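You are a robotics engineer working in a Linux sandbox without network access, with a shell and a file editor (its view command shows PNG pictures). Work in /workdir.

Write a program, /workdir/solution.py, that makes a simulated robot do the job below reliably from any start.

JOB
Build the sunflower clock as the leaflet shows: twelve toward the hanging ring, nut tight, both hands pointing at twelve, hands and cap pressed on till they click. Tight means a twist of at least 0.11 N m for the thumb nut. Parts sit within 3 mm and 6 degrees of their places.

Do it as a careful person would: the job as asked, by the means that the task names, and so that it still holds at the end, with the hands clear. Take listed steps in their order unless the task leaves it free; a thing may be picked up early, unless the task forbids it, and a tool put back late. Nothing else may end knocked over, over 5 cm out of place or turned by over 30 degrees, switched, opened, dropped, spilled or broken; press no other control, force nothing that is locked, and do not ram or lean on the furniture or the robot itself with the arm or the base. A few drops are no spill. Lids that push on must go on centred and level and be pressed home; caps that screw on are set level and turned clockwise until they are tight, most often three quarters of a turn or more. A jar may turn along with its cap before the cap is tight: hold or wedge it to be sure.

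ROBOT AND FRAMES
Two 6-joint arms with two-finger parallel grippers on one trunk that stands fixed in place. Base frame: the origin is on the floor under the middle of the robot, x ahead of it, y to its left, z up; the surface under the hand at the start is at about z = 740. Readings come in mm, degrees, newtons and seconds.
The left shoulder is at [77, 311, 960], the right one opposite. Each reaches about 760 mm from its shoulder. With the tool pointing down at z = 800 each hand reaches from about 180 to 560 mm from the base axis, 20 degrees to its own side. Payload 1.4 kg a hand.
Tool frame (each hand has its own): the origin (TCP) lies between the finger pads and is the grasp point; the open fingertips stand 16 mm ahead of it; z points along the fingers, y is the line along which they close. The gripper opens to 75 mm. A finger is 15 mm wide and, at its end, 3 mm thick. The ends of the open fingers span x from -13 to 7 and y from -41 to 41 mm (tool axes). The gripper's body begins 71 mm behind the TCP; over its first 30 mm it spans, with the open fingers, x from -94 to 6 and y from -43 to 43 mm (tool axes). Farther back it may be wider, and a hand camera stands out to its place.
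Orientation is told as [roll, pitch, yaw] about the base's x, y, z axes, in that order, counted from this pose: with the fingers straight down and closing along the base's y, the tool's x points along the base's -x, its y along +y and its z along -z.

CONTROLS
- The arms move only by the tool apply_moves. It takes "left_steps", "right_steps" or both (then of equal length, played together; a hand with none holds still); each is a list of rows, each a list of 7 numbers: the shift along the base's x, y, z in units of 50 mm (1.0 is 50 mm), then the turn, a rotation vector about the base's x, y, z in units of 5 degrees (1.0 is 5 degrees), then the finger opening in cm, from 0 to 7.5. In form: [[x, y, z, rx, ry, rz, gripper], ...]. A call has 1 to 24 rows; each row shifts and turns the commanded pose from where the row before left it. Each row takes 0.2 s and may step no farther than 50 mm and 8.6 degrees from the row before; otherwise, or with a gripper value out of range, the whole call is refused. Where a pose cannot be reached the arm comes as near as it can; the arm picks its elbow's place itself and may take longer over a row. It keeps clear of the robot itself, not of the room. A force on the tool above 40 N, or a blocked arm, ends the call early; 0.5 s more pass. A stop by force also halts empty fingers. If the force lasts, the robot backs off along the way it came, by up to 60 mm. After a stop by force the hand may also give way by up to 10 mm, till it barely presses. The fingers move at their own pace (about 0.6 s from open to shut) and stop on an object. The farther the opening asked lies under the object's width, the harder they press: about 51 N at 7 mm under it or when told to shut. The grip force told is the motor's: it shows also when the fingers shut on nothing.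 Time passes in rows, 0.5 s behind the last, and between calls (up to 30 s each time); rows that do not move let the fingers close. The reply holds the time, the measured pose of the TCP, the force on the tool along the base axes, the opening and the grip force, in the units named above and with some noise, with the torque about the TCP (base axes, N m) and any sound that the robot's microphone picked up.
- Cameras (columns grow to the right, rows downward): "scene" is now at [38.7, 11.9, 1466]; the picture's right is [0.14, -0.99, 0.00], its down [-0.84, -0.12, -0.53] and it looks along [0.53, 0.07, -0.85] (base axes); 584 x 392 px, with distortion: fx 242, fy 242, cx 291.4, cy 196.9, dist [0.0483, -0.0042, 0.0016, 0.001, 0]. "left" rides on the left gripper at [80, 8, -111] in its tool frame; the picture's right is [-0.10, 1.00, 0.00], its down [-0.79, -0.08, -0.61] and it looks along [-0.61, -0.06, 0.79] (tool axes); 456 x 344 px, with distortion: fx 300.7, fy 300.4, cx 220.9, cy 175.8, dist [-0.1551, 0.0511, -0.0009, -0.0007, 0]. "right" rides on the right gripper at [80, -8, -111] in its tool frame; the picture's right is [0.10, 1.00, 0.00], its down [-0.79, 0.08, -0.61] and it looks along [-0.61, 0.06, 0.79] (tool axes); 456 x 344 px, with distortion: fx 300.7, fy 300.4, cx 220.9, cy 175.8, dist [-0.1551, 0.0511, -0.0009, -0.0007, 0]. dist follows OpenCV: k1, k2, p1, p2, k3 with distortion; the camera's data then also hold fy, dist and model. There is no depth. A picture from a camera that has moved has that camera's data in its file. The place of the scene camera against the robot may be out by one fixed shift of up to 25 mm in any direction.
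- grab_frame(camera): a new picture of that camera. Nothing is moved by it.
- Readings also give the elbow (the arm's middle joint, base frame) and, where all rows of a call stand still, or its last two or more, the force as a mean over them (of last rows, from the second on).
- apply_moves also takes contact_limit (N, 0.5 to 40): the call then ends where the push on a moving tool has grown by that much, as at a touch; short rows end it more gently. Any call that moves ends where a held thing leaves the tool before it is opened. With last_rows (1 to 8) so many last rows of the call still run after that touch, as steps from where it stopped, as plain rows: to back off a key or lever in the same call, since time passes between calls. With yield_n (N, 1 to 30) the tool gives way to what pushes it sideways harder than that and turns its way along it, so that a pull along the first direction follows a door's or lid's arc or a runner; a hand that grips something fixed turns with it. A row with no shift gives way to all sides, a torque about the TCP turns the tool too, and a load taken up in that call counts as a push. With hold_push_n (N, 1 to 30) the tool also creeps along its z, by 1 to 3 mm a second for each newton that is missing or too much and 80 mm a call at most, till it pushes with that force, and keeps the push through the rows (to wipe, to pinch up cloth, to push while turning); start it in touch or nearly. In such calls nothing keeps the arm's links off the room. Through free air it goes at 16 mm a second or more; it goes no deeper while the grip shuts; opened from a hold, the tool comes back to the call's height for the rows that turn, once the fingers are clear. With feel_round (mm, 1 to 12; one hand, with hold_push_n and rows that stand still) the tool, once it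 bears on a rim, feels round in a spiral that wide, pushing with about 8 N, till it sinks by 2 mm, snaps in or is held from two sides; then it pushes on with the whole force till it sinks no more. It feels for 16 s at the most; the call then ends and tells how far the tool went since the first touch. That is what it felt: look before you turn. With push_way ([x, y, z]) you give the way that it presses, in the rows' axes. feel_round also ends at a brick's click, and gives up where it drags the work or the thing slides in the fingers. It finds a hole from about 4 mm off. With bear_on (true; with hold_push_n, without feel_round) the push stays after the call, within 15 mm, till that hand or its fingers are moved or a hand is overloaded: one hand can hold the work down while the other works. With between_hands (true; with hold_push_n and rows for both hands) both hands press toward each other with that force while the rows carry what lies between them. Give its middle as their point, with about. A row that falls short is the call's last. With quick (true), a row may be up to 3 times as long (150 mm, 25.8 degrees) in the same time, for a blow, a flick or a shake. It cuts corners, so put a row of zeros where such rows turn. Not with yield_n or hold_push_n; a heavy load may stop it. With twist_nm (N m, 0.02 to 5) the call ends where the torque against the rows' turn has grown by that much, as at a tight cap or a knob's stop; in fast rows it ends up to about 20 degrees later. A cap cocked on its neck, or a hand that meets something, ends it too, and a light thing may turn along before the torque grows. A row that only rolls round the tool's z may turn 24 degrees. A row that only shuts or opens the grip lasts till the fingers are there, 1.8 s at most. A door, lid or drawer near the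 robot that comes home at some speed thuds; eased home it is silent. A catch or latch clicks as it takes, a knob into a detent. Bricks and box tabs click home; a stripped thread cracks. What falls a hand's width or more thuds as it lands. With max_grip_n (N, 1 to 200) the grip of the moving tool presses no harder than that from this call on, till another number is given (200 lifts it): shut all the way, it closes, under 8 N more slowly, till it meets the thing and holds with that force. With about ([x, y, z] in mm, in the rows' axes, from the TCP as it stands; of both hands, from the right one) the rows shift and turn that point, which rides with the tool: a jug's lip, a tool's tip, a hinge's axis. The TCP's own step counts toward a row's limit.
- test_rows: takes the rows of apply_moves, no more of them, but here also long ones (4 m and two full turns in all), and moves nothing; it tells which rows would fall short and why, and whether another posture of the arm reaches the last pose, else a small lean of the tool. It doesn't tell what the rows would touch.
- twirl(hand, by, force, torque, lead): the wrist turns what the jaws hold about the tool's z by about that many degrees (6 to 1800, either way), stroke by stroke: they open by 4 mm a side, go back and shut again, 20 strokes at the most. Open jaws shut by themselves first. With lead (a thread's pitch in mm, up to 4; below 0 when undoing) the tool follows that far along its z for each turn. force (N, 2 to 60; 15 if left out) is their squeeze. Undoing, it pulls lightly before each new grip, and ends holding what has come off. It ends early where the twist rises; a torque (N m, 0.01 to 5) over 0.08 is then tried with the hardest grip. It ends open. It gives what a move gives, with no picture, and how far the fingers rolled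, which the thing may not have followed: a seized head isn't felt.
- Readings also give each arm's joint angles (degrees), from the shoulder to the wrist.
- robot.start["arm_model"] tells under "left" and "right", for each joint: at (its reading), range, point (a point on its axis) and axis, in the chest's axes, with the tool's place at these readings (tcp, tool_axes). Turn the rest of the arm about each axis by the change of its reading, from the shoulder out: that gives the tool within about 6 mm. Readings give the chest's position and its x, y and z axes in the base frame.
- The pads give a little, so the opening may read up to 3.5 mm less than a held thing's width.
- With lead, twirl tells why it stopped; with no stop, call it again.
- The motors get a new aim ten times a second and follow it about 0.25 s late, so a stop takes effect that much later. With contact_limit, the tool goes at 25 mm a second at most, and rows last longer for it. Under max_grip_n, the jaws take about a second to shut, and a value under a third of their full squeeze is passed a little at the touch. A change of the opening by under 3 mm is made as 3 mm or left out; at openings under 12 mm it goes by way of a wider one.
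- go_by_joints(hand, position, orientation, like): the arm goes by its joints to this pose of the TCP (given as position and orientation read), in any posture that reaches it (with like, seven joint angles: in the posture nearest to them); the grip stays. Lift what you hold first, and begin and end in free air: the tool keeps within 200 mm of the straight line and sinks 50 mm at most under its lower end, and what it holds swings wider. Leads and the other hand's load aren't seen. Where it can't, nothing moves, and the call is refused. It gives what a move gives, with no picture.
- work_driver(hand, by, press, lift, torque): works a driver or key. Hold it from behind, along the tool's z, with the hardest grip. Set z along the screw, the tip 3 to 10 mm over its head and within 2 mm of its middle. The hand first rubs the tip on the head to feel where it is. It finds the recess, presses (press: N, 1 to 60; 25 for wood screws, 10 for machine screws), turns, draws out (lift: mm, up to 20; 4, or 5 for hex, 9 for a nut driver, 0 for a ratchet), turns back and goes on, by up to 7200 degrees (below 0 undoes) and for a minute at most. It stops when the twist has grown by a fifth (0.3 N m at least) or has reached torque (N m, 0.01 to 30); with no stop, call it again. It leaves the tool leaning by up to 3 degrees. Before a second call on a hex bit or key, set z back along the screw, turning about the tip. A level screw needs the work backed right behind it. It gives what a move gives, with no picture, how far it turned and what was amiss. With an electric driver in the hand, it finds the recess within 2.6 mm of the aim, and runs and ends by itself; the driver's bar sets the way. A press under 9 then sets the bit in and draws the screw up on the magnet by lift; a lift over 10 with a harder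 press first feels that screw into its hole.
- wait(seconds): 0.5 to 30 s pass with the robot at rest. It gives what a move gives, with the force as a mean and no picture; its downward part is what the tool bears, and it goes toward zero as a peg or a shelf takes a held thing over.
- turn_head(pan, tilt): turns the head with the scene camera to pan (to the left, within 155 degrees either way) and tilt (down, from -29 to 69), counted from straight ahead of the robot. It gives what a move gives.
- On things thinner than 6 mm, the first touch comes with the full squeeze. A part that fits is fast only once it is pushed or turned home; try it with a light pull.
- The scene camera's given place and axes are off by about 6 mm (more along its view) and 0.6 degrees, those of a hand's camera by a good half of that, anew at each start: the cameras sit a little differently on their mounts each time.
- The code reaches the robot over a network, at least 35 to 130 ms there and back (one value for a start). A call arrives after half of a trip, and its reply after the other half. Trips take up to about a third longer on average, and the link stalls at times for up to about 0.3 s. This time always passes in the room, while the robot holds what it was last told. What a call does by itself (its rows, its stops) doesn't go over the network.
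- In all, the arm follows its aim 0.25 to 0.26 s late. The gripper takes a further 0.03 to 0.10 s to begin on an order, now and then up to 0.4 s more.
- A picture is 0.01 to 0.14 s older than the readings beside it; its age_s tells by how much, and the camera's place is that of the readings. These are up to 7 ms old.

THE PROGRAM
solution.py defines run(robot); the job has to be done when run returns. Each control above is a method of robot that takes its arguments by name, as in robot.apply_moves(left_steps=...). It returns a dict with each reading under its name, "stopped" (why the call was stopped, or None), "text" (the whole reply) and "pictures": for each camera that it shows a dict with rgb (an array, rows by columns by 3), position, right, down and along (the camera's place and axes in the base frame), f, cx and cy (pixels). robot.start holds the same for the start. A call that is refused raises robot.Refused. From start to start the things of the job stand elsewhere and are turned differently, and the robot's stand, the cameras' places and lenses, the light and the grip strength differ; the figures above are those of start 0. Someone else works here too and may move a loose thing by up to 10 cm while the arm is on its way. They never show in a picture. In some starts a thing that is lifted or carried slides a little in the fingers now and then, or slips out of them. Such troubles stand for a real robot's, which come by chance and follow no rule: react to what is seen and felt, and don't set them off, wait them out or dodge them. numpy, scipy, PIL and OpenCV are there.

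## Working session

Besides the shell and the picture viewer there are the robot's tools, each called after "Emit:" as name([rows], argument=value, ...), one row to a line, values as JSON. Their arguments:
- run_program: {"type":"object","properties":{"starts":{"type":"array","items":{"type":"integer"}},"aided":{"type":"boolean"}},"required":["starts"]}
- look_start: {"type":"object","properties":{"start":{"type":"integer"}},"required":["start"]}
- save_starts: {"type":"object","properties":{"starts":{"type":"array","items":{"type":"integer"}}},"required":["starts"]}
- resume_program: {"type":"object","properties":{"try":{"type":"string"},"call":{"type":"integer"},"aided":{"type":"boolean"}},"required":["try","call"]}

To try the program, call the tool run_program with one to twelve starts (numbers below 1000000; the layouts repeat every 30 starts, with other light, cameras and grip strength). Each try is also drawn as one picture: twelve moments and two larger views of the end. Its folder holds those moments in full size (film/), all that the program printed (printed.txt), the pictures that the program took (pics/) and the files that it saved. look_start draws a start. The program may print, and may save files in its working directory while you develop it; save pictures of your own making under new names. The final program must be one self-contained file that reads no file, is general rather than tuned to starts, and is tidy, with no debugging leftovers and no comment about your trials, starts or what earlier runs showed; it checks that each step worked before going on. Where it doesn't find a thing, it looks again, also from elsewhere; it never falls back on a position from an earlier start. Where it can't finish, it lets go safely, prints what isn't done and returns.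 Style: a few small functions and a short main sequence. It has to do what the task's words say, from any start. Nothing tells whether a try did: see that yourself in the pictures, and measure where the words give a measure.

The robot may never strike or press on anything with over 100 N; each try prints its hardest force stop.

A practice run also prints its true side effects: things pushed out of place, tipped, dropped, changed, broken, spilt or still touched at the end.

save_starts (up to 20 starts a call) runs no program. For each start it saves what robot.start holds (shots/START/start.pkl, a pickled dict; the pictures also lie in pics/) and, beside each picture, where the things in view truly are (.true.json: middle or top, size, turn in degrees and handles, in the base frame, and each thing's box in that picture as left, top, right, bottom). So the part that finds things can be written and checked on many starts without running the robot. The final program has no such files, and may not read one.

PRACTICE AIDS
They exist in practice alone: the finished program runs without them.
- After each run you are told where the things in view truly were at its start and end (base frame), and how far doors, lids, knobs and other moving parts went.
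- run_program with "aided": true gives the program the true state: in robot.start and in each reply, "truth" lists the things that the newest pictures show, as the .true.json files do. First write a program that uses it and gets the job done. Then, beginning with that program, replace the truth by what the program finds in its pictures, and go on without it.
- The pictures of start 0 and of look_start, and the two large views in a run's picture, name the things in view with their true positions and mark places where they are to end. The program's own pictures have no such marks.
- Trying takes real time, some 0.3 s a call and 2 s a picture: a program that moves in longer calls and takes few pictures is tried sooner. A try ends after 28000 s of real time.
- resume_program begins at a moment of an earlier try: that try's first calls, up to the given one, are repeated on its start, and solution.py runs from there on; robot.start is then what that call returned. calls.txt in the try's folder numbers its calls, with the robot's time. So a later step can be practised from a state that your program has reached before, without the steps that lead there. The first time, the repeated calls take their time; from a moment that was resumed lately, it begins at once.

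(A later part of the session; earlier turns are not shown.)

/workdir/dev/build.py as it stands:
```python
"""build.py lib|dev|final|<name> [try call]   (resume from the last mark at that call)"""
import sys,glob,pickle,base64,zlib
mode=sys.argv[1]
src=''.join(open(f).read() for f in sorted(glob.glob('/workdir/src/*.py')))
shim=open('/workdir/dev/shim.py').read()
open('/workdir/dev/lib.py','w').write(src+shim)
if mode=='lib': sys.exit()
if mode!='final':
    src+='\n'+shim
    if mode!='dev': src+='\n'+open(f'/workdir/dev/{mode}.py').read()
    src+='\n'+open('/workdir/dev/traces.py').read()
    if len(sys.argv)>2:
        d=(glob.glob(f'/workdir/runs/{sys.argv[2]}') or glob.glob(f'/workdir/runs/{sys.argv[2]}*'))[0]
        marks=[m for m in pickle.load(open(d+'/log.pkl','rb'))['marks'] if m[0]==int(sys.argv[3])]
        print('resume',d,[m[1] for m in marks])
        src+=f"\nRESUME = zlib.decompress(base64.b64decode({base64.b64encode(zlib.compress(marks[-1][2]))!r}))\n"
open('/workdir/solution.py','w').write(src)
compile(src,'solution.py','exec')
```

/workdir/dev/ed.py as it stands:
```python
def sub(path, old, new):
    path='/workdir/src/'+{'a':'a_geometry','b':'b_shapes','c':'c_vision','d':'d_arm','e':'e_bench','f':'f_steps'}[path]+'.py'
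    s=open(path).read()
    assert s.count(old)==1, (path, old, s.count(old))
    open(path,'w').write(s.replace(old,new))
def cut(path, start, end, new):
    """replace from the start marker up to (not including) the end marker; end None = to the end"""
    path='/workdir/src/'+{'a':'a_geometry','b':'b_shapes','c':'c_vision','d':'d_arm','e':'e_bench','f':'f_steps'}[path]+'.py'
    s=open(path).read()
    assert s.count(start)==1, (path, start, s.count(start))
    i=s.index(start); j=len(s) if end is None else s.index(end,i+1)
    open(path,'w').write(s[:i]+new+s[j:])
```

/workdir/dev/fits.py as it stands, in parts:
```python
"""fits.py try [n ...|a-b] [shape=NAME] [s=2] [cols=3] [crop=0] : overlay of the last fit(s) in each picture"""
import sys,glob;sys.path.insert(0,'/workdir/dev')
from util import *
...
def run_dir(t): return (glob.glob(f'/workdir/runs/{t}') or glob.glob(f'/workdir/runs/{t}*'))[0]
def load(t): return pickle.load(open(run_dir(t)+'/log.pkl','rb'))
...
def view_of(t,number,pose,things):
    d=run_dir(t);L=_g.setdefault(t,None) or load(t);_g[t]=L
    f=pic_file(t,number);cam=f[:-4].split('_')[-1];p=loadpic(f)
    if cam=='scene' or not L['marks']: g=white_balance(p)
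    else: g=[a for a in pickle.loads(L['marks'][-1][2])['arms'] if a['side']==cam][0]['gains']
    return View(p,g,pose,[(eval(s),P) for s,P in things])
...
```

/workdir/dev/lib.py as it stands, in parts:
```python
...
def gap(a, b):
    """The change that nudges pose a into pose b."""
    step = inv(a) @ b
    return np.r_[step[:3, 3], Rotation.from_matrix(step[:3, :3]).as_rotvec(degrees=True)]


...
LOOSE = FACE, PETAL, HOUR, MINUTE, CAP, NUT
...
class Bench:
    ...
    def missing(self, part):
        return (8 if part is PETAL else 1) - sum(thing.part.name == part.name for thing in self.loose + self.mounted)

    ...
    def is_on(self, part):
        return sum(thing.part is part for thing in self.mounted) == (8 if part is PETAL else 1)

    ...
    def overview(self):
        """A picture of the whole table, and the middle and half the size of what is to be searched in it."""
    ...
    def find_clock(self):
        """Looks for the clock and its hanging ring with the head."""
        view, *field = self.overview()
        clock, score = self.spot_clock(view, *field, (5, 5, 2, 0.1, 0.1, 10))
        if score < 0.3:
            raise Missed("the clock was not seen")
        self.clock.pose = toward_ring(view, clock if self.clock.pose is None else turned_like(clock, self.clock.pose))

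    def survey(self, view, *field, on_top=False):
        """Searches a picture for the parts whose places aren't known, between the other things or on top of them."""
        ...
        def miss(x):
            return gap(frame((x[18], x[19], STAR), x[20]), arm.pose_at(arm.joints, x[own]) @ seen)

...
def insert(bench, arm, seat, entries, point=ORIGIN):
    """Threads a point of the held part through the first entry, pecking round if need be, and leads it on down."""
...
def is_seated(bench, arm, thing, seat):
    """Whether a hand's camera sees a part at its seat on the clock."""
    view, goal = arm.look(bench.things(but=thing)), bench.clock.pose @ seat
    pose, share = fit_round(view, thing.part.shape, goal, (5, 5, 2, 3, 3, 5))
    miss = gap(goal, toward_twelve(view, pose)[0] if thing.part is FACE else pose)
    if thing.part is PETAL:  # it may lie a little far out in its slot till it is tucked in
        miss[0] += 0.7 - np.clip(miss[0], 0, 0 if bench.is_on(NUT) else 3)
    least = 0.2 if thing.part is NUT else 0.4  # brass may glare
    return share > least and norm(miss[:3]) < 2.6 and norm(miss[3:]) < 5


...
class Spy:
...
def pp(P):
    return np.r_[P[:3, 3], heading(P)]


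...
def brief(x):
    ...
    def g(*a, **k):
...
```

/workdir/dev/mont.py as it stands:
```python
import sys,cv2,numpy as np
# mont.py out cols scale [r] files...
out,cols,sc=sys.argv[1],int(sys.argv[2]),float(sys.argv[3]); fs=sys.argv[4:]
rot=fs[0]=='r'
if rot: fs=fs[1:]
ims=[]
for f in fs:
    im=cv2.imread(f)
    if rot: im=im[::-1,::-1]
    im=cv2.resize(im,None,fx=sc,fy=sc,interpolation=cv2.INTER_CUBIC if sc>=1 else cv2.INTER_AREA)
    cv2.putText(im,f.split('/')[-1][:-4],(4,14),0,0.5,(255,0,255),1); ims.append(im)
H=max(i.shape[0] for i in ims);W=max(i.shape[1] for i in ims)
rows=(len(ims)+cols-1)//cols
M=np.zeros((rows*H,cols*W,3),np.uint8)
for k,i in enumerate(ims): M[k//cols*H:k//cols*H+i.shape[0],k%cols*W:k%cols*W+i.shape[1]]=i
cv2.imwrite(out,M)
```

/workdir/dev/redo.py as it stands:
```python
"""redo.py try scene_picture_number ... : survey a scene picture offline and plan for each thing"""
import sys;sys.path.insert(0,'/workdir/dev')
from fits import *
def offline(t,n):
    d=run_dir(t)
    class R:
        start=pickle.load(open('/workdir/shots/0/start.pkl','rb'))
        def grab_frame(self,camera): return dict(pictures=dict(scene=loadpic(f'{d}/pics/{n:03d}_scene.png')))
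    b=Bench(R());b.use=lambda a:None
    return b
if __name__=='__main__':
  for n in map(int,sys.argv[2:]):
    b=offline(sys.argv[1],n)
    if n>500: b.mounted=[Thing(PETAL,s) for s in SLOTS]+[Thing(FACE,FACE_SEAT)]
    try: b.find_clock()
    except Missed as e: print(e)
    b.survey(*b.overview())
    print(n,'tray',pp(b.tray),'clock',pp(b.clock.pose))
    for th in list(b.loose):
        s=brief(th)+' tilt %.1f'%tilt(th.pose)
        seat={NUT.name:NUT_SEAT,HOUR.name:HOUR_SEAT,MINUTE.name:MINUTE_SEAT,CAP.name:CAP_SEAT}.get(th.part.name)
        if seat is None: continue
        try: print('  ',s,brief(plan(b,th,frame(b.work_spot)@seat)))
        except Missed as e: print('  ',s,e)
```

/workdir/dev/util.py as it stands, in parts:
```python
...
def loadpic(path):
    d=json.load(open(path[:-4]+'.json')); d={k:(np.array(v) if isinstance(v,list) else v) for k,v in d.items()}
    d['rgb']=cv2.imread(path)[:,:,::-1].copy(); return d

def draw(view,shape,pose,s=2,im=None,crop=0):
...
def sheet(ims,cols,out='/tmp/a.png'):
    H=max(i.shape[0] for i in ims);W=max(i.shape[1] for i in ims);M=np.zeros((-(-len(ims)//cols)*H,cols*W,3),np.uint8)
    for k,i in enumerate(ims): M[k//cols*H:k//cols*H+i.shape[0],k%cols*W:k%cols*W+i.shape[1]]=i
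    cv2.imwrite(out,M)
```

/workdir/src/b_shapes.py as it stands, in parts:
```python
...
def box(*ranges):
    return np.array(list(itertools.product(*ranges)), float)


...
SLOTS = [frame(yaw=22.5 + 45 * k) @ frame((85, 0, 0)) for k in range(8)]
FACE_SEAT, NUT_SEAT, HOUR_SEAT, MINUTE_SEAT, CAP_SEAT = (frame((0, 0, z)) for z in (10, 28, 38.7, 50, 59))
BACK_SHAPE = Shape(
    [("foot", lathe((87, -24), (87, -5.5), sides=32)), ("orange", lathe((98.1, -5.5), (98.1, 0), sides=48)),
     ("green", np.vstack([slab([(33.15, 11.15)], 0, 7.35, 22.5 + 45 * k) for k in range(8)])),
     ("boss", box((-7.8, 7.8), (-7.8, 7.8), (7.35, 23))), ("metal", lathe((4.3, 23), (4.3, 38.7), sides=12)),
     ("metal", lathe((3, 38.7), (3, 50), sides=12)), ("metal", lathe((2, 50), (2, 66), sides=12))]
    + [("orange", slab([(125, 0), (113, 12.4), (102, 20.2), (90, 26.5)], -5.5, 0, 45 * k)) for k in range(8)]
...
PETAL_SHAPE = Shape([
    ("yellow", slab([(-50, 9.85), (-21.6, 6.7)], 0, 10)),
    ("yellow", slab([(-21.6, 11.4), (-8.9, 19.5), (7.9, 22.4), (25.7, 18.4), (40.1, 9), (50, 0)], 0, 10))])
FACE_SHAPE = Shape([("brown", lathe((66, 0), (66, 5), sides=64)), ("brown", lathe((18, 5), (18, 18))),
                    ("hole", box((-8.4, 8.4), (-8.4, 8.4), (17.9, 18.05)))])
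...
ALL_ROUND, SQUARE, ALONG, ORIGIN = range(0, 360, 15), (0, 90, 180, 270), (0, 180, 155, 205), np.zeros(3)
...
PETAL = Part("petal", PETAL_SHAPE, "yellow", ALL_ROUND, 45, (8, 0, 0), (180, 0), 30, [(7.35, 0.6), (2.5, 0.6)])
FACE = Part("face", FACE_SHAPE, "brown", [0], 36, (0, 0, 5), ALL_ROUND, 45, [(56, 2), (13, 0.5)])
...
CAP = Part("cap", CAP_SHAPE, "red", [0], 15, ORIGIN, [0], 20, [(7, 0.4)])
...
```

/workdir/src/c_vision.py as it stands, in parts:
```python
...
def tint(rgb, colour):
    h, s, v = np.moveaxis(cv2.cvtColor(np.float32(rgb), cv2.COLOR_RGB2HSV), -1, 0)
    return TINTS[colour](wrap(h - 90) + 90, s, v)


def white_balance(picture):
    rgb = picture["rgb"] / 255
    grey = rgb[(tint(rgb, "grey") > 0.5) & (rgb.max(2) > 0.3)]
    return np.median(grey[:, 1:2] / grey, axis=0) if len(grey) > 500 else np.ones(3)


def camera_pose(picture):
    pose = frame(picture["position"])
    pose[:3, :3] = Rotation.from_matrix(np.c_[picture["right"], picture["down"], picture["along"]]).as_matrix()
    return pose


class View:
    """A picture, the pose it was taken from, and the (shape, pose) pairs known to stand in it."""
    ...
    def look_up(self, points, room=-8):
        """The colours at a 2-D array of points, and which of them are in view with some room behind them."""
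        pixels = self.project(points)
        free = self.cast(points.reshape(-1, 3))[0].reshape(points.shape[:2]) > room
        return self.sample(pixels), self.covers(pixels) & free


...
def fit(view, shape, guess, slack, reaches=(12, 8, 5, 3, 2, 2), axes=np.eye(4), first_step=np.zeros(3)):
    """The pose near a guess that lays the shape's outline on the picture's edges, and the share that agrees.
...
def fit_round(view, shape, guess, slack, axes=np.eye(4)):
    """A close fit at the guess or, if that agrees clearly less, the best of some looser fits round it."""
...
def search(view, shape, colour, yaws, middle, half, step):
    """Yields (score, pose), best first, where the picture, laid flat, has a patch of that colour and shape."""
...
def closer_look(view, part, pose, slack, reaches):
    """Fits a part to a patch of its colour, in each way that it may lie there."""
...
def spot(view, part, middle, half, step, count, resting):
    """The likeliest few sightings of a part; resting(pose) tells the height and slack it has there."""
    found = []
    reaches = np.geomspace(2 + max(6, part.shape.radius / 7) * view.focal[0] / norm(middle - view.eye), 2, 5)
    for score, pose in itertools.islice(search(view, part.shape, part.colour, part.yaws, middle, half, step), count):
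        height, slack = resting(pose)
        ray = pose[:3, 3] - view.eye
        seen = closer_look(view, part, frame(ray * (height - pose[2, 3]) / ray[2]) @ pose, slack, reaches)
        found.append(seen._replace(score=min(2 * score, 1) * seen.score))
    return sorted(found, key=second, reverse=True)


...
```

View /tmp/a.png

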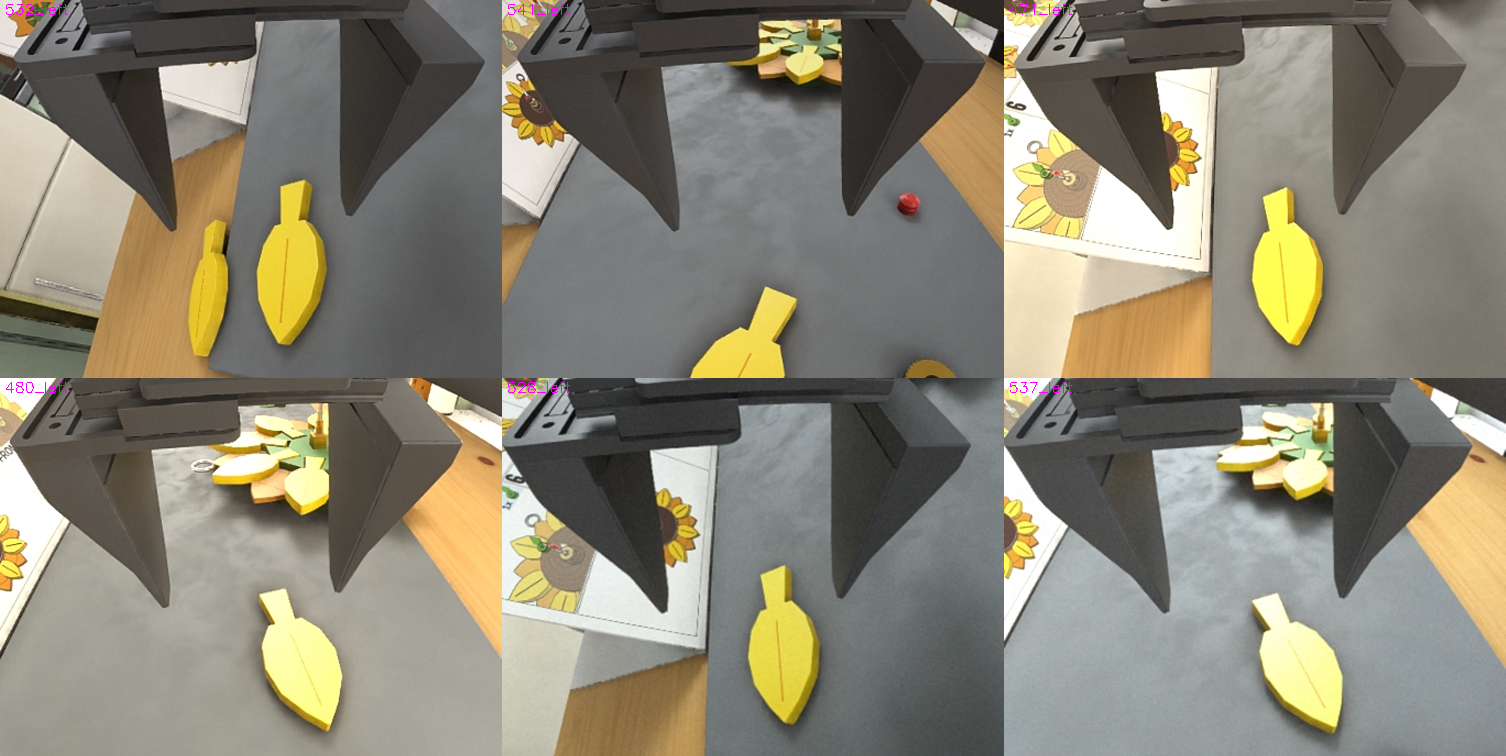

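```bash
cd /workdir; cat > /tmp/l.py <<'E'
import sys;sys.path.insert(0,'/workdir/dev')
from fits import *
t='051_start183'
F=[f for f in load(t)['fits'] if f['n']==680]
for f in F: print(f['shape'],pp(f['guess']),f['slack'],np.round(f['reaches'],1),pp(f['pose']),round(f['share'],2))
v=view_of(t,*F[0]['views'][0])
mid=F[-1]['guess'][:3,3]
print(v.eye,mid)
print([(round(s,2),pp(p)) for s,p in itertools.islice(search(v,PETAL_SHAPE,'yellow',ALL_ROUND,mid,(130,130),1.5),4)])
x,y=np.meshgrid(np.arange(-130,130,1.5),np.arange(-130,130,1.5));pts=np.stack([x,y,0*x],-1)+mid
rgb,seen=v.look_up(pts,15)
ims=[draw(v,PETAL_SHAPE,f['pose'],1)[::-1,::-1] for f in F[:2]]
ims+=[cv2.resize(np.uint8(rgb[...,::-1]*255*seen[...,None]),(344,344)),cv2.resize(np.uint8(np.repeat((tint(rgb,'yellow')*seen)[...,None],3,2)*255),(344,344))]
sheet(ims,4)
E
python3 /tmp/l.py
```

```text
PETAL_SHAPE [543.7 335.9 749.  120. ] (5, 5, 3, 0.7, 0.7, 10) [12.5  7.9  5.   3.2  2. ] [544.  330.4 748.9 109.1] 0.72
PETAL_SHAPE [538.7 344.6 749.  -60. ] (5, 5, 3, 0.7, 0.7, 10) [12.5  7.9  5.   3.2  2. ] [539.2 344.5 748.9 -70.3] 0.6
PETAL_SHAPE [ 561.7  380.9  749.  -150. ] (5, 5, 3, 0.7, 0.7, 10) [12.5  7.9  5.   3.2  2. ] [ 561.9  381.1  748.9 -147.8] 0.18
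PETAL_SHAPE [553.  375.9 749.   30. ] (5, 5, 3, 0.7, 0.7, 10) [12.5  7.9  5.   3.2  2. ] [550.2 380.5 747.9  44.6] 0.07
PETAL_SHAPE [506.2 392.9 749.  135. ] (5, 5, 3, 0.7, 0.7, 10) [12.5  7.9  5.   3.2  2. ] [510.4 388.1 749.7 136.5] 0.19
PETAL_SHAPE [499.1 400.  749.  -45. ] (5, 5, 3, 0.7, 0.7, 10) [12.5  7.9  5.   3.2  2. ] [499.3 400.3 748.9 -44.6] 0.08
PETAL_SHAPE [571.7 336.9 749.  100. ] (5, 5, 3, 0.7, 0.7, 10) [4 3 2 2] [572.4 337.3 748.9  99.8] 0.02
PETAL_SHAPE [569.9 346.8 749.  -80. ] (5, 5, 3, 0.7, 0.7, 10) [4 3 2 2] [570.1 346.7 749.  -80.1] 0.01
PETAL_SHAPE [571.7 336.9 749.  100. ] (5, 5, 3, 0.7, 0.7, 10) [12  8  5  3  2] [562.2 339.9 748.1  78.4] 0.11
PETAL_SHAPE [569.9 346.8 749.  -80. ] (5, 5, 3, 0.7, 0.7, 10) [12  8  5  3  2] [573.9 344.8 749.2 -96. ] 0.07
[554.9 446.  930.4] [569.9 346.8 749. ]
[(0.28, array([544.9, 335.3, 749. , 120. ])), (0.07, array([ 561.4,  381.8,  749. , -150. ])), (0.03, array([507.4, 392.3, 749. , 135. ])), (0.02, array([559.9, 255.8, 749. ,  90. ]))]
```

View /tmp/a.png

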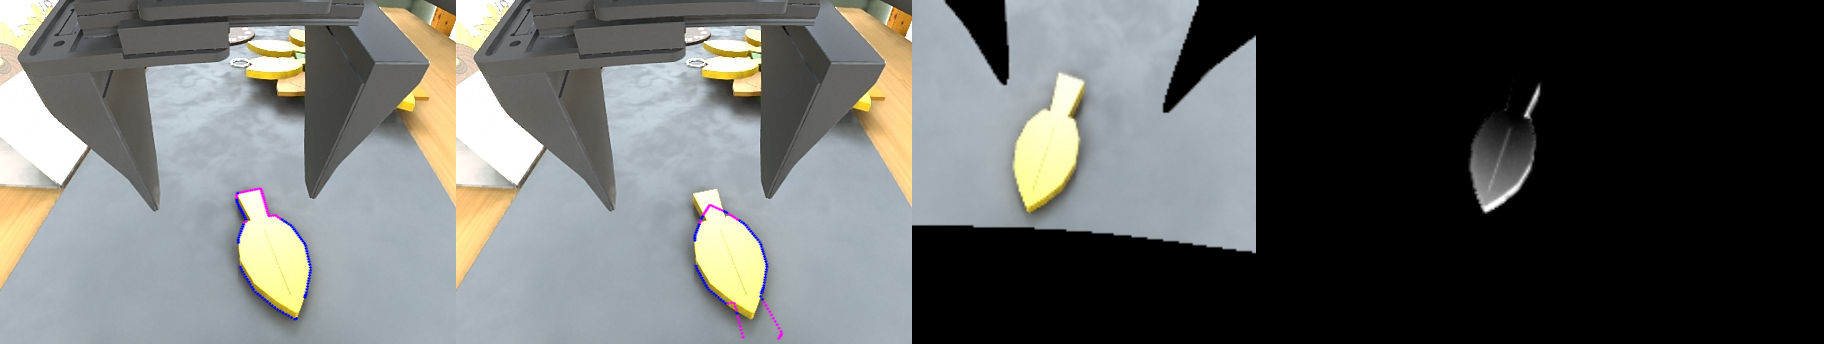

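```bash
cd /workdir; ls runs/055_start1232/pics/*.png | sed 's/.*\///' | sort -n | tail -3; cat > /tmp/s.py <<'E'
import sys;sys.path.insert(0,'/workdir/dev')
from fits import *
d=run_dir('055_start1232');fs=sorted(glob.glob(d+'/pics/*.png'),key=lambda f:int(f.split('/')[-1].split('_')[0]))[-2:]
ims=[]
for f in fs:
    cam=f[:-4].split('_')[-1];p=loadpic(f);v=View(p,white_balance(loadpic(f'{d}/pics/000_{cam}.png')),camera_pose(p))
    face=spot(v,FACE,np.array([431,51,783.]),(150,150),2,1,lambda _:(783,(20,20,20,6,6,10)))[0].pose
    clock=face@inv(FACE_SEAT)
    for k in range(2):
        parts=[(PETAL_SHAPE,clock@s) for s in SLOTS]+[(FACE_SHAPE,clock@FACE_SEAT)]
        v.things=parts
        clock,sh=fit(v,BACK_SHAPE,clock,(10,10,10,5,5,5))
    print(cam,pp(clock),sh);im=None
    for i,s in enumerate(SLOTS):
        v.things=[(BACK_SHAPE,clock)]+[(PETAL_SHAPE,clock@t) for t in SLOTS if t is not s]+[(FACE_SHAPE,clock@FACE_SEAT)]
        pose,sh=fit_round(v,PETAL_SHAPE,clock@s,(5,5,2,3,3,5));print('  ',i,gap(clock@s,pose),round(sh,2));im=draw(v,PETAL_SHAPE,pose,1.7,im)
    ims.append(im[::-1,::-1])
sheet(ims,2)
E
python3 /tmp/s.py
```

```text
1161_left.png
1172_left.png
1177_right.png
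left [433.   28.6 757.7 -64.9] 0.37373737373737376
   0 [ 0.  0.  0.  0.  0. -0.] 0.0
   1 [20.7 20.1  4.4 -2.5 -6.1  0.5] 0.44
   2 [ 1.2 10.3 -2.2  0.9  1.5  3.3] 0.42
   3 [ 3.2 -1.2 -0.3 -0.3 -1.1 -1.8] 0.28
   4 [-5.8 19.2  0.6 -0.7 -0.2  3.9] 0.54
   5 [ -7.4 -11.4  -1.2  -0.5   0.   -3.2] 0.22
   6 [-11.3 -13.   -2.9  -0.8   5.4  -7.7] 0.74
   7 [ 7.7 -4.1  1.9  0.1 -5.4  4.3] 0.55
right [435.7  35.6 776.5  -0.9] 0.7663551401869159
   0 [0.1 0.4 0.  0.4 0.4 1. ] 0.93
   1 [ 0.5  0.3 -0.   0.4  0.5  1.5] 0.92
   2 [ 1.7 -1.   0.2  0.6 -0.4 -1.1] 0.69
   3 [ 0.1 -1.6 -0.5  1.1  0.3 -1.2] 0.98
   4 [ 0.9 -1.  -0.   0.2  0.1 -1.8] 0.98
   5 [-0.9 -0.6 -0.  -0.3  0.6 -0.4] 0.97
   6 [-1.  -0.6 -0.1 -0.2  0.1 -0.1] 0.93
   7 [-0.   0.6 -0.1 -0.9 -0.   0.2] 0.45
```

View /tmp/a.png

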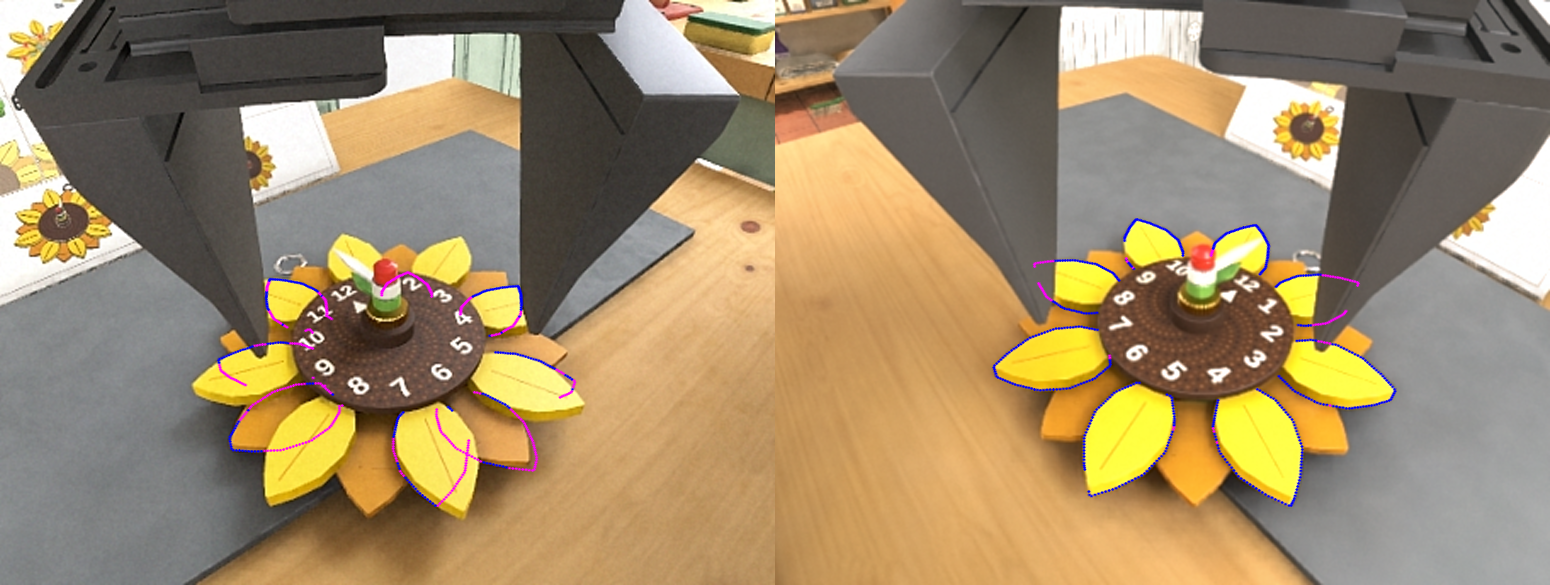

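Emit:
save_starts(starts=[2000,2001,2002,2003,2004,2005,2006,2007,2008,2009,2010,2011,2012,2013,2014,2015,2016,2017,2018,2019])

```text
shots/2000: start.pkl, pics/000_scene.true.json, pics/000_right.true.json, pics/000_left.true.json
shots/2001: start.pkl, pics/000_scene.true.json, pics/000_right.true.json, pics/000_left.true.json
shots/2002: start.pkl, pics/000_scene.true.json, pics/000_right.true.json, pics/000_left.true.json
shots/2003: start.pkl, pics/000_scene.true.json, pics/000_right.true.json, pics/000_left.true.json
shots/2004: start.pkl, pics/000_scene.true.json, pics/000_right.true.json, pics/000_left.true.json
shots/2005: start.pkl, pics/000_scene.true.json, pics/000_right.true.json, pics/000_left.true.json
shots/2006: start.pkl, pics/000_scene.true.json, pics/000_right.true.json, pics/000_left.true.json
shots/2007: start.pkl, pics/000_scene.true.json, pics/000_right.true.json, pics/000_left.true.json
shots/2008: start.pkl, pics/000_scene.true.json, pics/000_right.true.json, pics/000_left.true.json
shots/2009: start.pkl, pics/000_scene.true.json, pics/000_right.true.json, pics/000_left.true.json
shots/2010: start.pkl, pics/000_scene.true.json, pics/000_right.true.json, pics/000_left.true.json
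shots/2011: start.pkl, pics/000_scene.true.json, pics/000_right.true.json, pics/000_left.true.json
shots/2012: start.pkl, pics/000_scene.true.json, pics/000_right.true.json, pics/000_left.true.json
shots/2013: start.pkl, pics/000_scene.true.json, pics/000_right.true.json, pics/000_left.true.json
shots/2014: start.pkl, pics/000_scene.true.json, pics/000_right.true.json, pics/000_left.true.json
shots/2015: start.pkl, pics/000_scene.true.json, pics/000_right.true.json, pics/000_left.true.json
shots/2016: start.pkl, pics/000_scene.true.json, pics/000_right.true.json, pics/000_left.true.json
shots/2017: start.pkl, pics/000_scene.true.json, pics/000_right.true.json, pics/000_left.true.json
shots/2018: start.pkl, pics/000_scene.true.json, pics/000_right.true.json, pics/000_left.true.json
shots/2019: start.pkl, pics/000_scene.true.json, pics/000_right.true.json, pics/000_left.true.json
```

Emit:
save_starts(starts=[2020,2021,2022,2023,2024,2025,2026,2027,2028,2029,2030,2031,2032,2033,2034,2035,2036,2037,2038,2039])

```text
shots/2020: start.pkl, pics/000_scene.true.json, pics/000_right.true.json, pics/000_left.true.json
shots/2021: start.pkl, pics/000_scene.true.json, pics/000_right.true.json, pics/000_left.true.json
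shots/2022: start.pkl, pics/000_scene.true.json, pics/000_right.true.json, pics/000_left.true.json
shots/2023: start.pkl, pics/000_scene.true.json, pics/000_right.true.json, pics/000_left.true.json
shots/2024: start.pkl, pics/000_scene.true.json, pics/000_right.true.json, pics/000_left.true.json
shots/2025: start.pkl, pics/000_scene.true.json, pics/000_right.true.json, pics/000_left.true.json
shots/2026: start.pkl, pics/000_scene.true.json, pics/000_right.true.json, pics/000_left.true.json
shots/2027: start.pkl, pics/000_scene.true.json, pics/000_right.true.json, pics/000_left.true.json
shots/2028: start.pkl, pics/000_scene.true.json, pics/000_right.true.json, pics/000_left.true.json
shots/2029: start.pkl, pics/000_scene.true.json, pics/000_right.true.json, pics/000_left.true.json
shots/2030: start.pkl, pics/000_scene.true.json, pics/000_right.true.json, pics/000_left.true.json
shots/2031: start.pkl, pics/000_scene.true.json, pics/000_right.true.json, pics/000_left.true.json
shots/2032: start.pkl, pics/000_scene.true.json, pics/000_right.true.json, pics/000_left.true.json
shots/2033: start.pkl, pics/000_scene.true.json, pics/000_right.true.json, pics/000_left.true.json
shots/2034: start.pkl, pics/000_scene.true.json, pics/000_right.true.json, pics/000_left.true.json
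shots/2035: start.pkl, pics/000_scene.true.json, pics/000_right.true.json, pics/000_left.true.json
shots/2036: start.pkl, pics/000_scene.true.json, pics/000_right.true.json, pics/000_left.true.json
shots/2037: start.pkl, pics/000_scene.true.json, pics/000_right.true.json, pics/000_left.true.json
shots/2038: start.pkl, pics/000_scene.true.json, pics/000_right.true.json, pics/000_left.true.json
shots/2039: start.pkl, pics/000_scene.true.json, pics/000_right.true.json, pics/000_left.true.json
```

Emit:
save_starts(starts=[2040,2041,2042,2043,2044,2045,2046,2047,2048,2049,2050,2051,2052,2053,2054,2055,2056,2057,2058,2059])

```text
shots/2040: start.pkl, pics/000_scene.true.json, pics/000_right.true.json, pics/000_left.true.json
shots/2041: start.pkl, pics/000_scene.true.json, pics/000_right.true.json, pics/000_left.true.json
shots/2042: start.pkl, pics/000_scene.true.json, pics/000_right.true.json, pics/000_left.true.json
shots/2043: start.pkl, pics/000_scene.true.json, pics/000_right.true.json, pics/000_left.true.json
shots/2044: start.pkl, pics/000_scene.true.json, pics/000_right.true.json, pics/000_left.true.json
shots/2045: start.pkl, pics/000_scene.true.json, pics/000_right.true.json, pics/000_left.true.json
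shots/2046: start.pkl, pics/000_scene.true.json, pics/000_right.true.json, pics/000_left.true.json
shots/2047: start.pkl, pics/000_scene.true.json, pics/000_right.true.json, pics/000_left.true.json
shots/2048: start.pkl, pics/000_scene.true.json, pics/000_right.true.json, pics/000_left.true.json
shots/2049: start.pkl, pics/000_scene.true.json, pics/000_right.true.json, pics/000_left.true.json
shots/2050: start.pkl, pics/000_scene.true.json, pics/000_right.true.json, pics/000_left.true.json
shots/2051: start.pkl, pics/000_scene.true.json, pics/000_right.true.json, pics/000_left.true.json
shots/2052: start.pkl, pics/000_scene.true.json, pics/000_right.true.json, pics/000_left.true.json
shots/2053: start.pkl, pics/000_scene.true.json, pics/000_right.true.json, pics/000_left.true.json
shots/2054: start.pkl, pics/000_scene.true.json, pics/000_right.true.json, pics/000_left.true.json
shots/2055: start.pkl, pics/000_scene.true.json, pics/000_right.true.json, pics/000_left.true.json
shots/2056: start.pkl, pics/000_scene.true.json, pics/000_right.true.json, pics/000_left.true.json
shots/2057: start.pkl, pics/000_scene.true.json, pics/000_right.true.json, pics/000_left.true.json
shots/2058: start.pkl, pics/000_scene.true.json, pics/000_right.true.json, pics/000_left.true.json
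shots/2059: start.pkl, pics/000_scene.true.json, pics/000_right.true.json, pics/000_left.true.json
```

Emit:
save_starts(starts=[2060,2061,2062,2063,2064,2065,2066,2067,2068,2069,2070,2071,2072,2073,2074,2075,2076,2077,2078,2079])

```text
shots/2060: start.pkl, pics/000_scene.true.json, pics/000_right.true.json, pics/000_left.true.json
shots/2061: start.pkl, pics/000_scene.true.json, pics/000_right.true.json, pics/000_left.true.json
shots/2062: start.pkl, pics/000_scene.true.json, pics/000_right.true.json, pics/000_left.true.json
shots/2063: start.pkl, pics/000_scene.true.json, pics/000_right.true.json, pics/000_left.true.json
shots/2064: start.pkl, pics/000_scene.true.json, pics/000_right.true.json, pics/000_left.true.json
shots/2065: start.pkl, pics/000_scene.true.json, pics/000_right.true.json, pics/000_left.true.json
shots/2066: start.pkl, pics/000_scene.true.json, pics/000_right.true.json, pics/000_left.true.json
shots/2067: start.pkl, pics/000_scene.true.json, pics/000_right.true.json, pics/000_left.true.json
shots/2068: start.pkl, pics/000_scene.true.json, pics/000_right.true.json, pics/000_left.true.json
shots/2069: start.pkl, pics/000_scene.true.json, pics/000_right.true.json, pics/000_left.true.json
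shots/2070: start.pkl, pics/000_scene.true.json, pics/000_right.true.json, pics/000_left.true.json
shots/2071: start.pkl, pics/000_scene.true.json, pics/000_right.true.json, pics/000_left.true.json
shots/2072: start.pkl, pics/000_scene.true.json, pics/000_right.true.json, pics/000_left.true.json
shots/2073: start.pkl, pics/000_scene.true.json, pics/000_right.true.json, pics/000_left.true.json
shots/2074: start.pkl, pics/000_scene.true.json, pics/000_right.true.json, pics/000_left.true.json
shots/2075: start.pkl, pics/000_scene.true.json, pics/000_right.true.json, pics/000_left.true.json
shots/2076: start.pkl, pics/000_scene.true.json, pics/000_right.true.json, pics/000_left.true.json
shots/2077: start.pkl, pics/000_scene.true.json, pics/000_right.true.json, pics/000_left.true.json
shots/2078: start.pkl, pics/000_scene.true.json, pics/000_right.true.json, pics/000_left.true.json
shots/2079: start.pkl, pics/000_scene.true.json, pics/000_right.true.json, pics/000_left.true.json
```

Emit:
save_starts(starts=[2080,2081,2082,2083,2084,2085,2086,2087,2088,2089,2090,2091,2092,2093,2094,2095,2096,2097,2098,2099])

```text
shots/2080: start.pkl, pics/000_scene.true.json, pics/000_right.true.json, pics/000_left.true.json
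shots/2081: start.pkl, pics/000_scene.true.json, pics/000_right.true.json, pics/000_left.true.json
shots/2082: start.pkl, pics/000_scene.true.json, pics/000_right.true.json, pics/000_left.true.json
shots/2083: start.pkl, pics/000_scene.true.json, pics/000_right.true.json, pics/000_left.true.json
shots/2084: start.pkl, pics/000_scene.true.json, pics/000_right.true.json, pics/000_left.true.json
shots/2085: start.pkl, pics/000_scene.true.json, pics/000_right.true.json, pics/000_left.true.json
shots/2086: start.pkl, pics/000_scene.true.json, pics/000_right.true.json, pics/000_left.true.json
shots/2087: start.pkl, pics/000_scene.true.json, pics/000_right.true.json, pics/000_left.true.json
shots/2088: start.pkl, pics/000_scene.true.json, pics/000_right.true.json, pics/000_left.true.json
shots/2089: start.pkl, pics/000_scene.true.json, pics/000_right.true.json, pics/000_left.true.json
shots/2090: start.pkl, pics/000_scene.true.json, pics/000_right.true.json, pics/000_left.true.json
shots/2091: start.pkl, pics/000_scene.true.json, pics/000_right.true.json, pics/000_left.true.json
shots/2092: start.pkl, pics/000_scene.true.json, pics/000_right.true.json, pics/000_left.true.json
shots/2093: start.pkl, pics/000_scene.true.json, pics/000_right.true.json, pics/000_left.true.json
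shots/2094: start.pkl, pics/000_scene.true.json, pics/000_right.true.json, pics/000_left.true.json
shots/2095: start.pkl, pics/000_scene.true.json, pics/000_right.true.json, pics/000_left.true.json
shots/2096: start.pkl, pics/000_scene.true.json, pics/000_right.true.json, pics/000_left.true.json
shots/2097: start.pkl, pics/000_scene.true.json, pics/000_right.true.json, pics/000_left.true.json
shots/2098: start.pkl, pics/000_scene.true.json, pics/000_right.true.json, pics/000_left.true.json
shots/2099: start.pkl, pics/000_scene.true.json, pics/000_right.true.json, pics/000_left.true.json
```

```bash
cd /workdir; cat > /tmp/light.py <<'E'
import sys;sys.path.insert(0,'/workdir/dev')
from fits import *
dirs=sorted(glob.glob('shots/2???'))+['runs/055_start1426','runs/055_start1559']
rows={}
for d in dirs:
    r=[]
    for cam in ('scene','left','right'):
        p=loadpic(f'{d}/pics/000_{cam}.png');g=white_balance(p);v=View(p,g,camera_pose(p))
        hsv=cv2.cvtColor(v.rgb,cv2.COLOR_RGB2HSV)
        pts=box(range(200,380,6),range(-150,450,6),[740]);rgb,seen=v.look_up(pts[None]);h=cv2.cvtColor(rgb,cv2.COLOR_RGB2HSV)[0][seen[0]]
        w=h[(h[:,0]>15)&(h[:,0]<50)&(h[:,1]>.25)]
        if len(w)<30: w=np.full((1,3),np.nan)
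        grey=cv2.cvtColor(p['rgb'],cv2.COLOR_RGB2GRAY).astype(np.float32)
        noise=np.median(abs(grey-cv2.GaussianBlur(grey,(0,0),1)))
        sharp=np.percentile(abs(cv2.Laplacian(cv2.GaussianBlur(grey,(0,0),.6),-1)),99.5)/grey.mean()
        r+=[g[0],g[2],*np.median(w,0),noise,sharp]
    rows[d.split('/')[1][-4:]]=r
names=[f'{c} {k}' for c in ('scene','left','right') for k in 'gR gB hue sat val noise sharp'.split()]
K=list(rows);A=np.array([rows[k] for k in K])
for j,n in enumerate(names):
    o=[i for i in np.argsort(A[:,j]) if not np.isnan(A[i,j])]
    print(n.ljust(12),'med %.2f'%np.nanmedian(A[:,j]),' '.join(f'{K[i]}:{A[i,j]:.2f}' for i in o[:3]),'|',' '.join(f'{K[i]}:{A[i,j]:.2f}' for i in o[-4:]))
E
python3 /tmp/light.py
```

```text
scene gR     med 1.01 2030:0.94 2022:0.95 2050:0.95 | 2003:1.10 2043:1.12 2063:1.13 2010:1.14
scene gB     med 1.02 2003:0.92 2095:0.93 2066:0.93 | 2099:1.09 2022:1.10 2005:1.11 2065:1.11
scene hue    med 32.74 2079:30.84 2028:31.13 2057:31.23 | 2037:34.21 2060:34.30 2084:34.38 2030:34.62
scene sat    med 0.55 2028:0.52 2043:0.53 2003:0.53 | 2061:0.56 2012:0.56 2073:0.56 2074:0.56
scene val    med 0.64 2041:0.46 2008:0.49 2012:0.49 | 2017:0.79 2035:0.81 1559:0.83 2005:0.83
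scene noise  med 1.09 2007:0.74 2041:0.74 2050:0.75 | 2092:1.74 2099:1.78 1426:1.81 2081:1.85
scene sharp  med 0.56 2005:0.37 2023:0.37 2042:0.38 | 2079:0.75 2068:0.76 2013:0.77 2011:0.78
left gR      med 1.00 2042:0.89 2071:0.91 2018:0.94 | 2043:1.08 2083:1.10 2040:1.10 2004:1.13
left gB      med 1.01 2095:0.92 2003:0.93 2079:0.93 | 2001:1.08 2056:1.08 2037:1.08 2065:1.09
left hue     med 34.48 2095:32.73 2043:32.95 2083:33.01 | 2022:36.14 2030:36.33 2049:40.62 2034:41.24
left sat     med 0.51 2034:0.41 2049:0.44 2072:0.45 | 2070:0.54 2062:0.54 2050:0.54 2041:0.55
left val     med 0.79 2093:0.62 2000:0.63 2055:0.64 | 2072:0.98 2025:0.99 2049:1.00 2034:1.00
left noise   med 1.01 2062:0.55 2006:0.59 2058:0.63 | 2080:1.46 2015:1.47 2077:1.53 2049:1.53
left sharp   med 0.30 2017:0.15 2090:0.16 2005:0.16 | 2097:0.44 2071:0.44 2092:0.44 2093:0.46
right gR     med 1.02 2033:0.94 2092:0.95 2077:0.96 | 2025:1.12 2094:1.13 2003:1.14 2063:1.14
right gB     med 0.99 2003:0.87 2095:0.88 2094:0.92 | 2065:1.06 2086:1.06 2001:1.06 2099:1.10
right hue    med 33.66 2028:32.21 2095:32.47 2043:32.48 | 2049:35.55 2010:35.86 2011:35.97 2096:39.25
right sat    med 0.55 2073:0.50 2025:0.50 2011:0.51 | 2076:0.57 2059:0.58 2047:0.58 2096:0.73
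right val    med 0.72 2047:0.47 2076:0.55 2077:0.56 | 2032:0.88 2025:0.88 2011:0.89 2010:0.91
right noise  med 0.81 2042:0.51 2020:0.52 2006:0.53 | 2040:1.39 2029:1.40 2069:1.41 2060:1.43
right sharp  med 0.34 2022:0.17 2034:0.19 2031:0.20 | 2003:0.56 2092:0.57 2058:0.60 2083:0.62
```

```bash
cd /workdir; cat > /tmp/g.py <<'E'
import sys;sys.path.insert(0,'/workdir/dev')
from fits import *
for t,n in [('055_start1559',537),('054_start225',480)]:
    d=run_dir(t);p=loadpic(f'{d}/pics/{n}_left.png');v=View(p,white_balance(loadpic(f'{d}/pics/000_left.png')),camera_pose(p))
    print([(round(s,2),pp(q),round(closer_look(v,PETAL,q,(5,5,8,4,4,10),(12,8,5,3,2)).score,2)) for s,q in itertools.islice(search(v,PETAL_SHAPE,'yellow',ALL_ROUND,np.array([560,360,749.]),(110,110),1.5),2)])
E
python3 /tmp/g.py; d=runs/055_start1264/pics; ls $d/*.png | sed 's/.*\///;s/.png//' | sort -n | awk -F_ '$1>800' | tr '\n' ' ' | sed 's/_left/L/g;s/_right/R/g'
```

```text
[(0.31, array([ 526.5,  353.5,  749. , -105. ]), 0.39), (0.05, array([547.5, 304. , 749. , 150. ]), 0.15)]
[(0.3, array([523.5, 298. , 749. , 105. ]), 0.82), (0.05, array([ 544.5,  347.5,  749. , -150. ]), 0.17)]
801L 803L 805L 810L 815R 822L 827L 841L 855L 872L 890L 908L 923L 929L 937L 940L 945L 958L 973L 986L 1000L 1014L 1029L 1041L 1047L 1053R 1055R 1063R 1074R 1076R 1084R 1089R 1091R 1093R 1095R 1097R 1099R 1101R 1103R 1105R 1107R 1109R 1111R 1114R 1116R 1118R 1120R 1122R 1124R 1126R 1128R 1130R 1132R 1134R 1136R 1138R 1140R 1142R 1144R 1146R 1148R 1150R 1152R 1177L 1183R 1185R 1195R 1200R 1202R 1204R 1206R 1208R 1210R 1212R 1214R 1216R 1218R 1220R 1222R 1233R 1235R 1242R 1254R 1256R 1265R 1270R 1272R 1274R 1276R 1278R 1280R 1282R 1284R 1286R 1288R 1290R 1292R 1294R 1296R 1298R 1300R 1302R 1304R 1306R 1308R 1324L 1327L 1329L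 1339L 1349L 1357L 1360_scene 1363L 1365L 1373L 1384L 1387L 1389L 1396L 1406L 1409L 1412L 1421L 1426L 1428L 1430L 1432L 1434L 1436L 1438L 1440L 1442L 1444L 1446L 1448L 1450L 1452L 1462L 
```

```bash
cd /workdir; d=runs/055_start1264/pics; python3 dev/mont.py /tmp/a.png 4 0.85 r $d/929_left.png $d/1047_left.png $d/1152_right.png $d/1177_left.png $d/1183_right.png $d/1329_left.png $d/1339_left.png $d/1349_left.png; grep -n "" runs/055_start1264/calls.txt | sed -n '1108,1135p' | cut -d: -f2 | tr '\n' ';'
```

```text
1108 1353.2 s go_by_joints;1109 1354.8 s apply_moves;1110 1356.0 s apply_moves;1111 1357.5 s apply_moves;1112 1358.7 s apply_moves;1113 1360.4 s apply_moves;1114 1365.6 s apply_moves;1115 1366.4 s go_by_joints;1116 1369.9 s apply_moves;1117 1370.7 s go_by_joints;1118 1370.7 s grab_frame;1119 1374.4 s apply_moves;1120 1375.2 s go_by_joints;1121 1380.5 s apply_moves;1122 1381.3 s go_by_joints;1123 1381.3 s grab_frame;1124 1383.4 s apply_moves;1125 1383.5 s grab_frame;1126 1384.5 s apply_moves;1127 1385.4 s apply_moves;1128 1386.4 s apply_moves;1129 1387.3 s apply_moves;1130 1388.3 s apply_moves;1131 1389.2 s apply_moves;1132 1390.2 s apply_moves;1133 1391.2 s apply_moves;1134 1392.3 s apply_moves;1135 1392.4 s grab_frame;
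```

View /tmp/a.png

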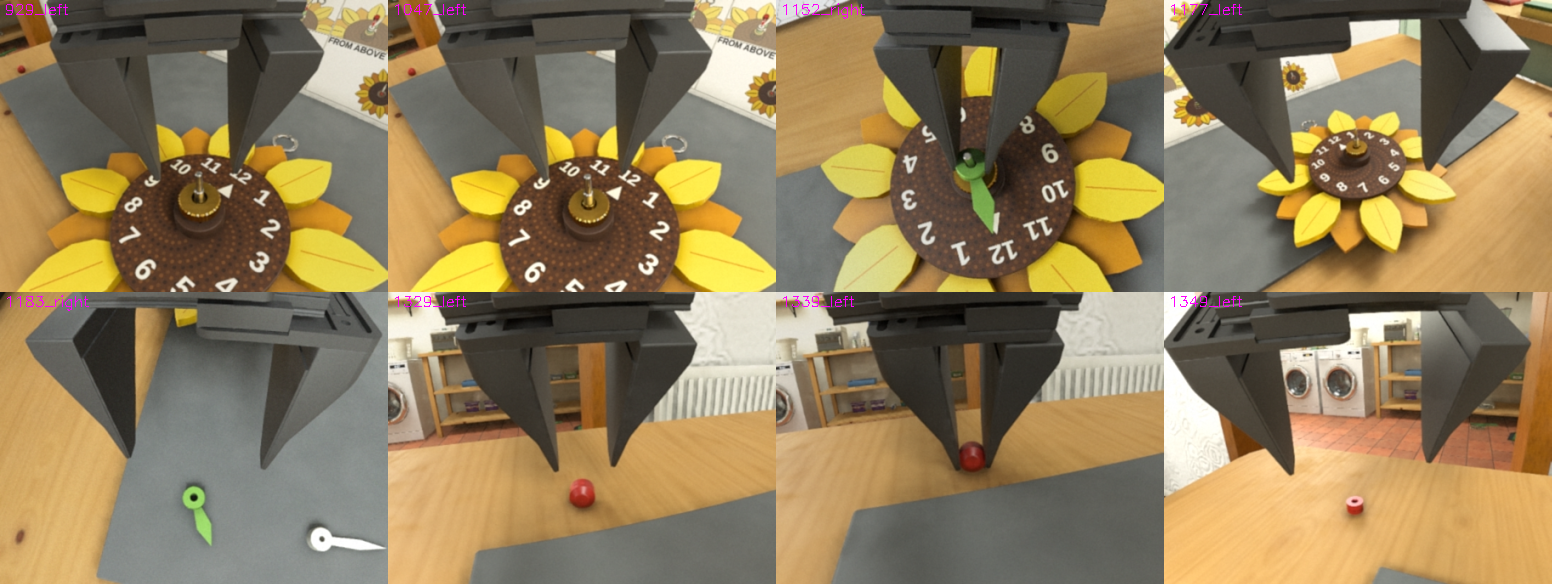

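```bash
cd /workdir; cat > /tmp/e.py <<'E'
import sys;sys.path.insert(0,'/workdir/dev')
from ed import *
sub('c','''        found.append(seen._replace(score=min(2 * score, 1) * seen.score))''','''        enough = 0.33 if part is PETAL else 0.5  # glare bleaches a petal, but its outline is unmistakable
        found.append(seen._replace(score=min(score / enough, 1) * seen.score))''')
sub('f','''    if thing.part is PETAL:  # it may lie a little far out in its slot till it is tucked in
''','''    done = bench.is_on(CAP)  # till then, some of the tolerance is kept in hand
    if thing.part is PETAL and not done:  # it may lie a little far out in its slot till it is tucked in
''')
sub('f','''norm(miss[:3]) < 2.6 and''','''norm(miss[:3]) < (3 if done else 2.6) and''')
E
python3 /tmp/e.py; python3 dev/build.py lib; cat > /tmp/o.py <<'E'
import sys,time;sys.path.insert(0,'/workdir/dev')
from redo import *
for t,n in [('055_start1426',46),('055_start1559',44),('055_start1559',548),('053_start206',None)]:
    if n is None: n=int(sorted(glob.glob(run_dir(t)+'/pics/*scene.png'))[1].split('/')[-1][:3])
    b=offline(t,n);b.robot.turn_head=lambda **k:None
    for sh in ((0,0,0),(25,-25,0),(-25,25,0)):
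        b.scene_shift=np.array(sh,float);t0=time.time();b.overview();print(t,n,sh,pp(b.tray),round(time.time()-t0,1))
    b.scene_shift*=0;b.find_clock();b.survey(*b.overview());print('   ',[p.name for p in LOOSE if b.missing(p)],*[brief(x) for x in b.loose if x.part is PETAL])
E
python3 /tmp/o.py; python3 dev/build.py dev
```

```text
055_start1426 46 (0, 0, 0) [559.6  -6.4 749.    0.9] 0.3
055_start1426 46 (25, -25, 0) [584.6 -31.4 749.    0.9] 0.3
055_start1426 46 (-25, 25, 0) [534.6  18.6 749.    0.9] 0.3
    [] petal[485.6 246.6 748.5  75. ] petal[733.8 279.3 743.   91.8] petal[240.4 117.7 739.7 -45.9] petal[584.2 406.8 742.4 176.8] petal[ 369.7 -206.2  747.1  -56.1] petal[588.5 219.3 748.6  90.7] petal[663.4 220.2 748.4  90.4] petal[ 531.5 -435.2  743.4 -161.9]
055_start1559 44 (0, 0, 0) [553.2  95.5 749.    0.1] 0.3
055_start1559 44 (25, -25, 0) [578.2  70.5 749.    0.1] 0.3
055_start1559 44 (-25, 25, 0) [528.2 120.5 749.    0.1] 0.3
    [] petal[ 445.9 -126.7  749.6  163.3] petal[728.3 497.6 740.7 155.1] petal[228.8 313.5 739.6  26.7] petal[555.  326.4 749.  -25.8] petal[270.7 -14.9 739.6 -67. ] petal[612.5 483.7 745.1 -77.8] petal[451.6 514.9 745.6 -46.7] petal[654.7 323.5 749.   90.3]
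055_start1559 548 (0, 0, 0) [552.1  96.2 749.    0.1] 0.3
055_start1559 548 (25, -25, 0) [577.1  71.2 749.    0.1] 0.3
055_start1559 548 (-25, 25, 0) [527.1 121.2 749.    0.1] 0.3
    ['petal'] petal[727.4 496.3 741.1 154.9] petal[515.1 318.7 748.6 104.6] petal[556.8  82.1 747.2 -26.9] petal[557.    0.7 747.5  21.3]
053_start206 7 (0, 0, 0) [544.6 109.9 749.   -0.9] 0.3
053_start206 7 (25, -25, 0) [569.6  84.9 749.   -0.9] 0.3
053_start206 7 (-25, 25, 0) [519.6 134.9 749.   -0.9] 0.3
    [] petal[ 464.8 -117.1  748.8  140.7] petal[ 332.5 -119.1  744.6 -144.9] petal[549.8 532.9 747.1  10.2] petal[309.9 306.3 740.   67.9] petal[433.7 554.8 745.1 -71.8] petal[719.4 497.9 744.7 -47.3] petal[655.8 346.3 749.3  91. ] petal[579.  348.5 748.4  89.8]
```

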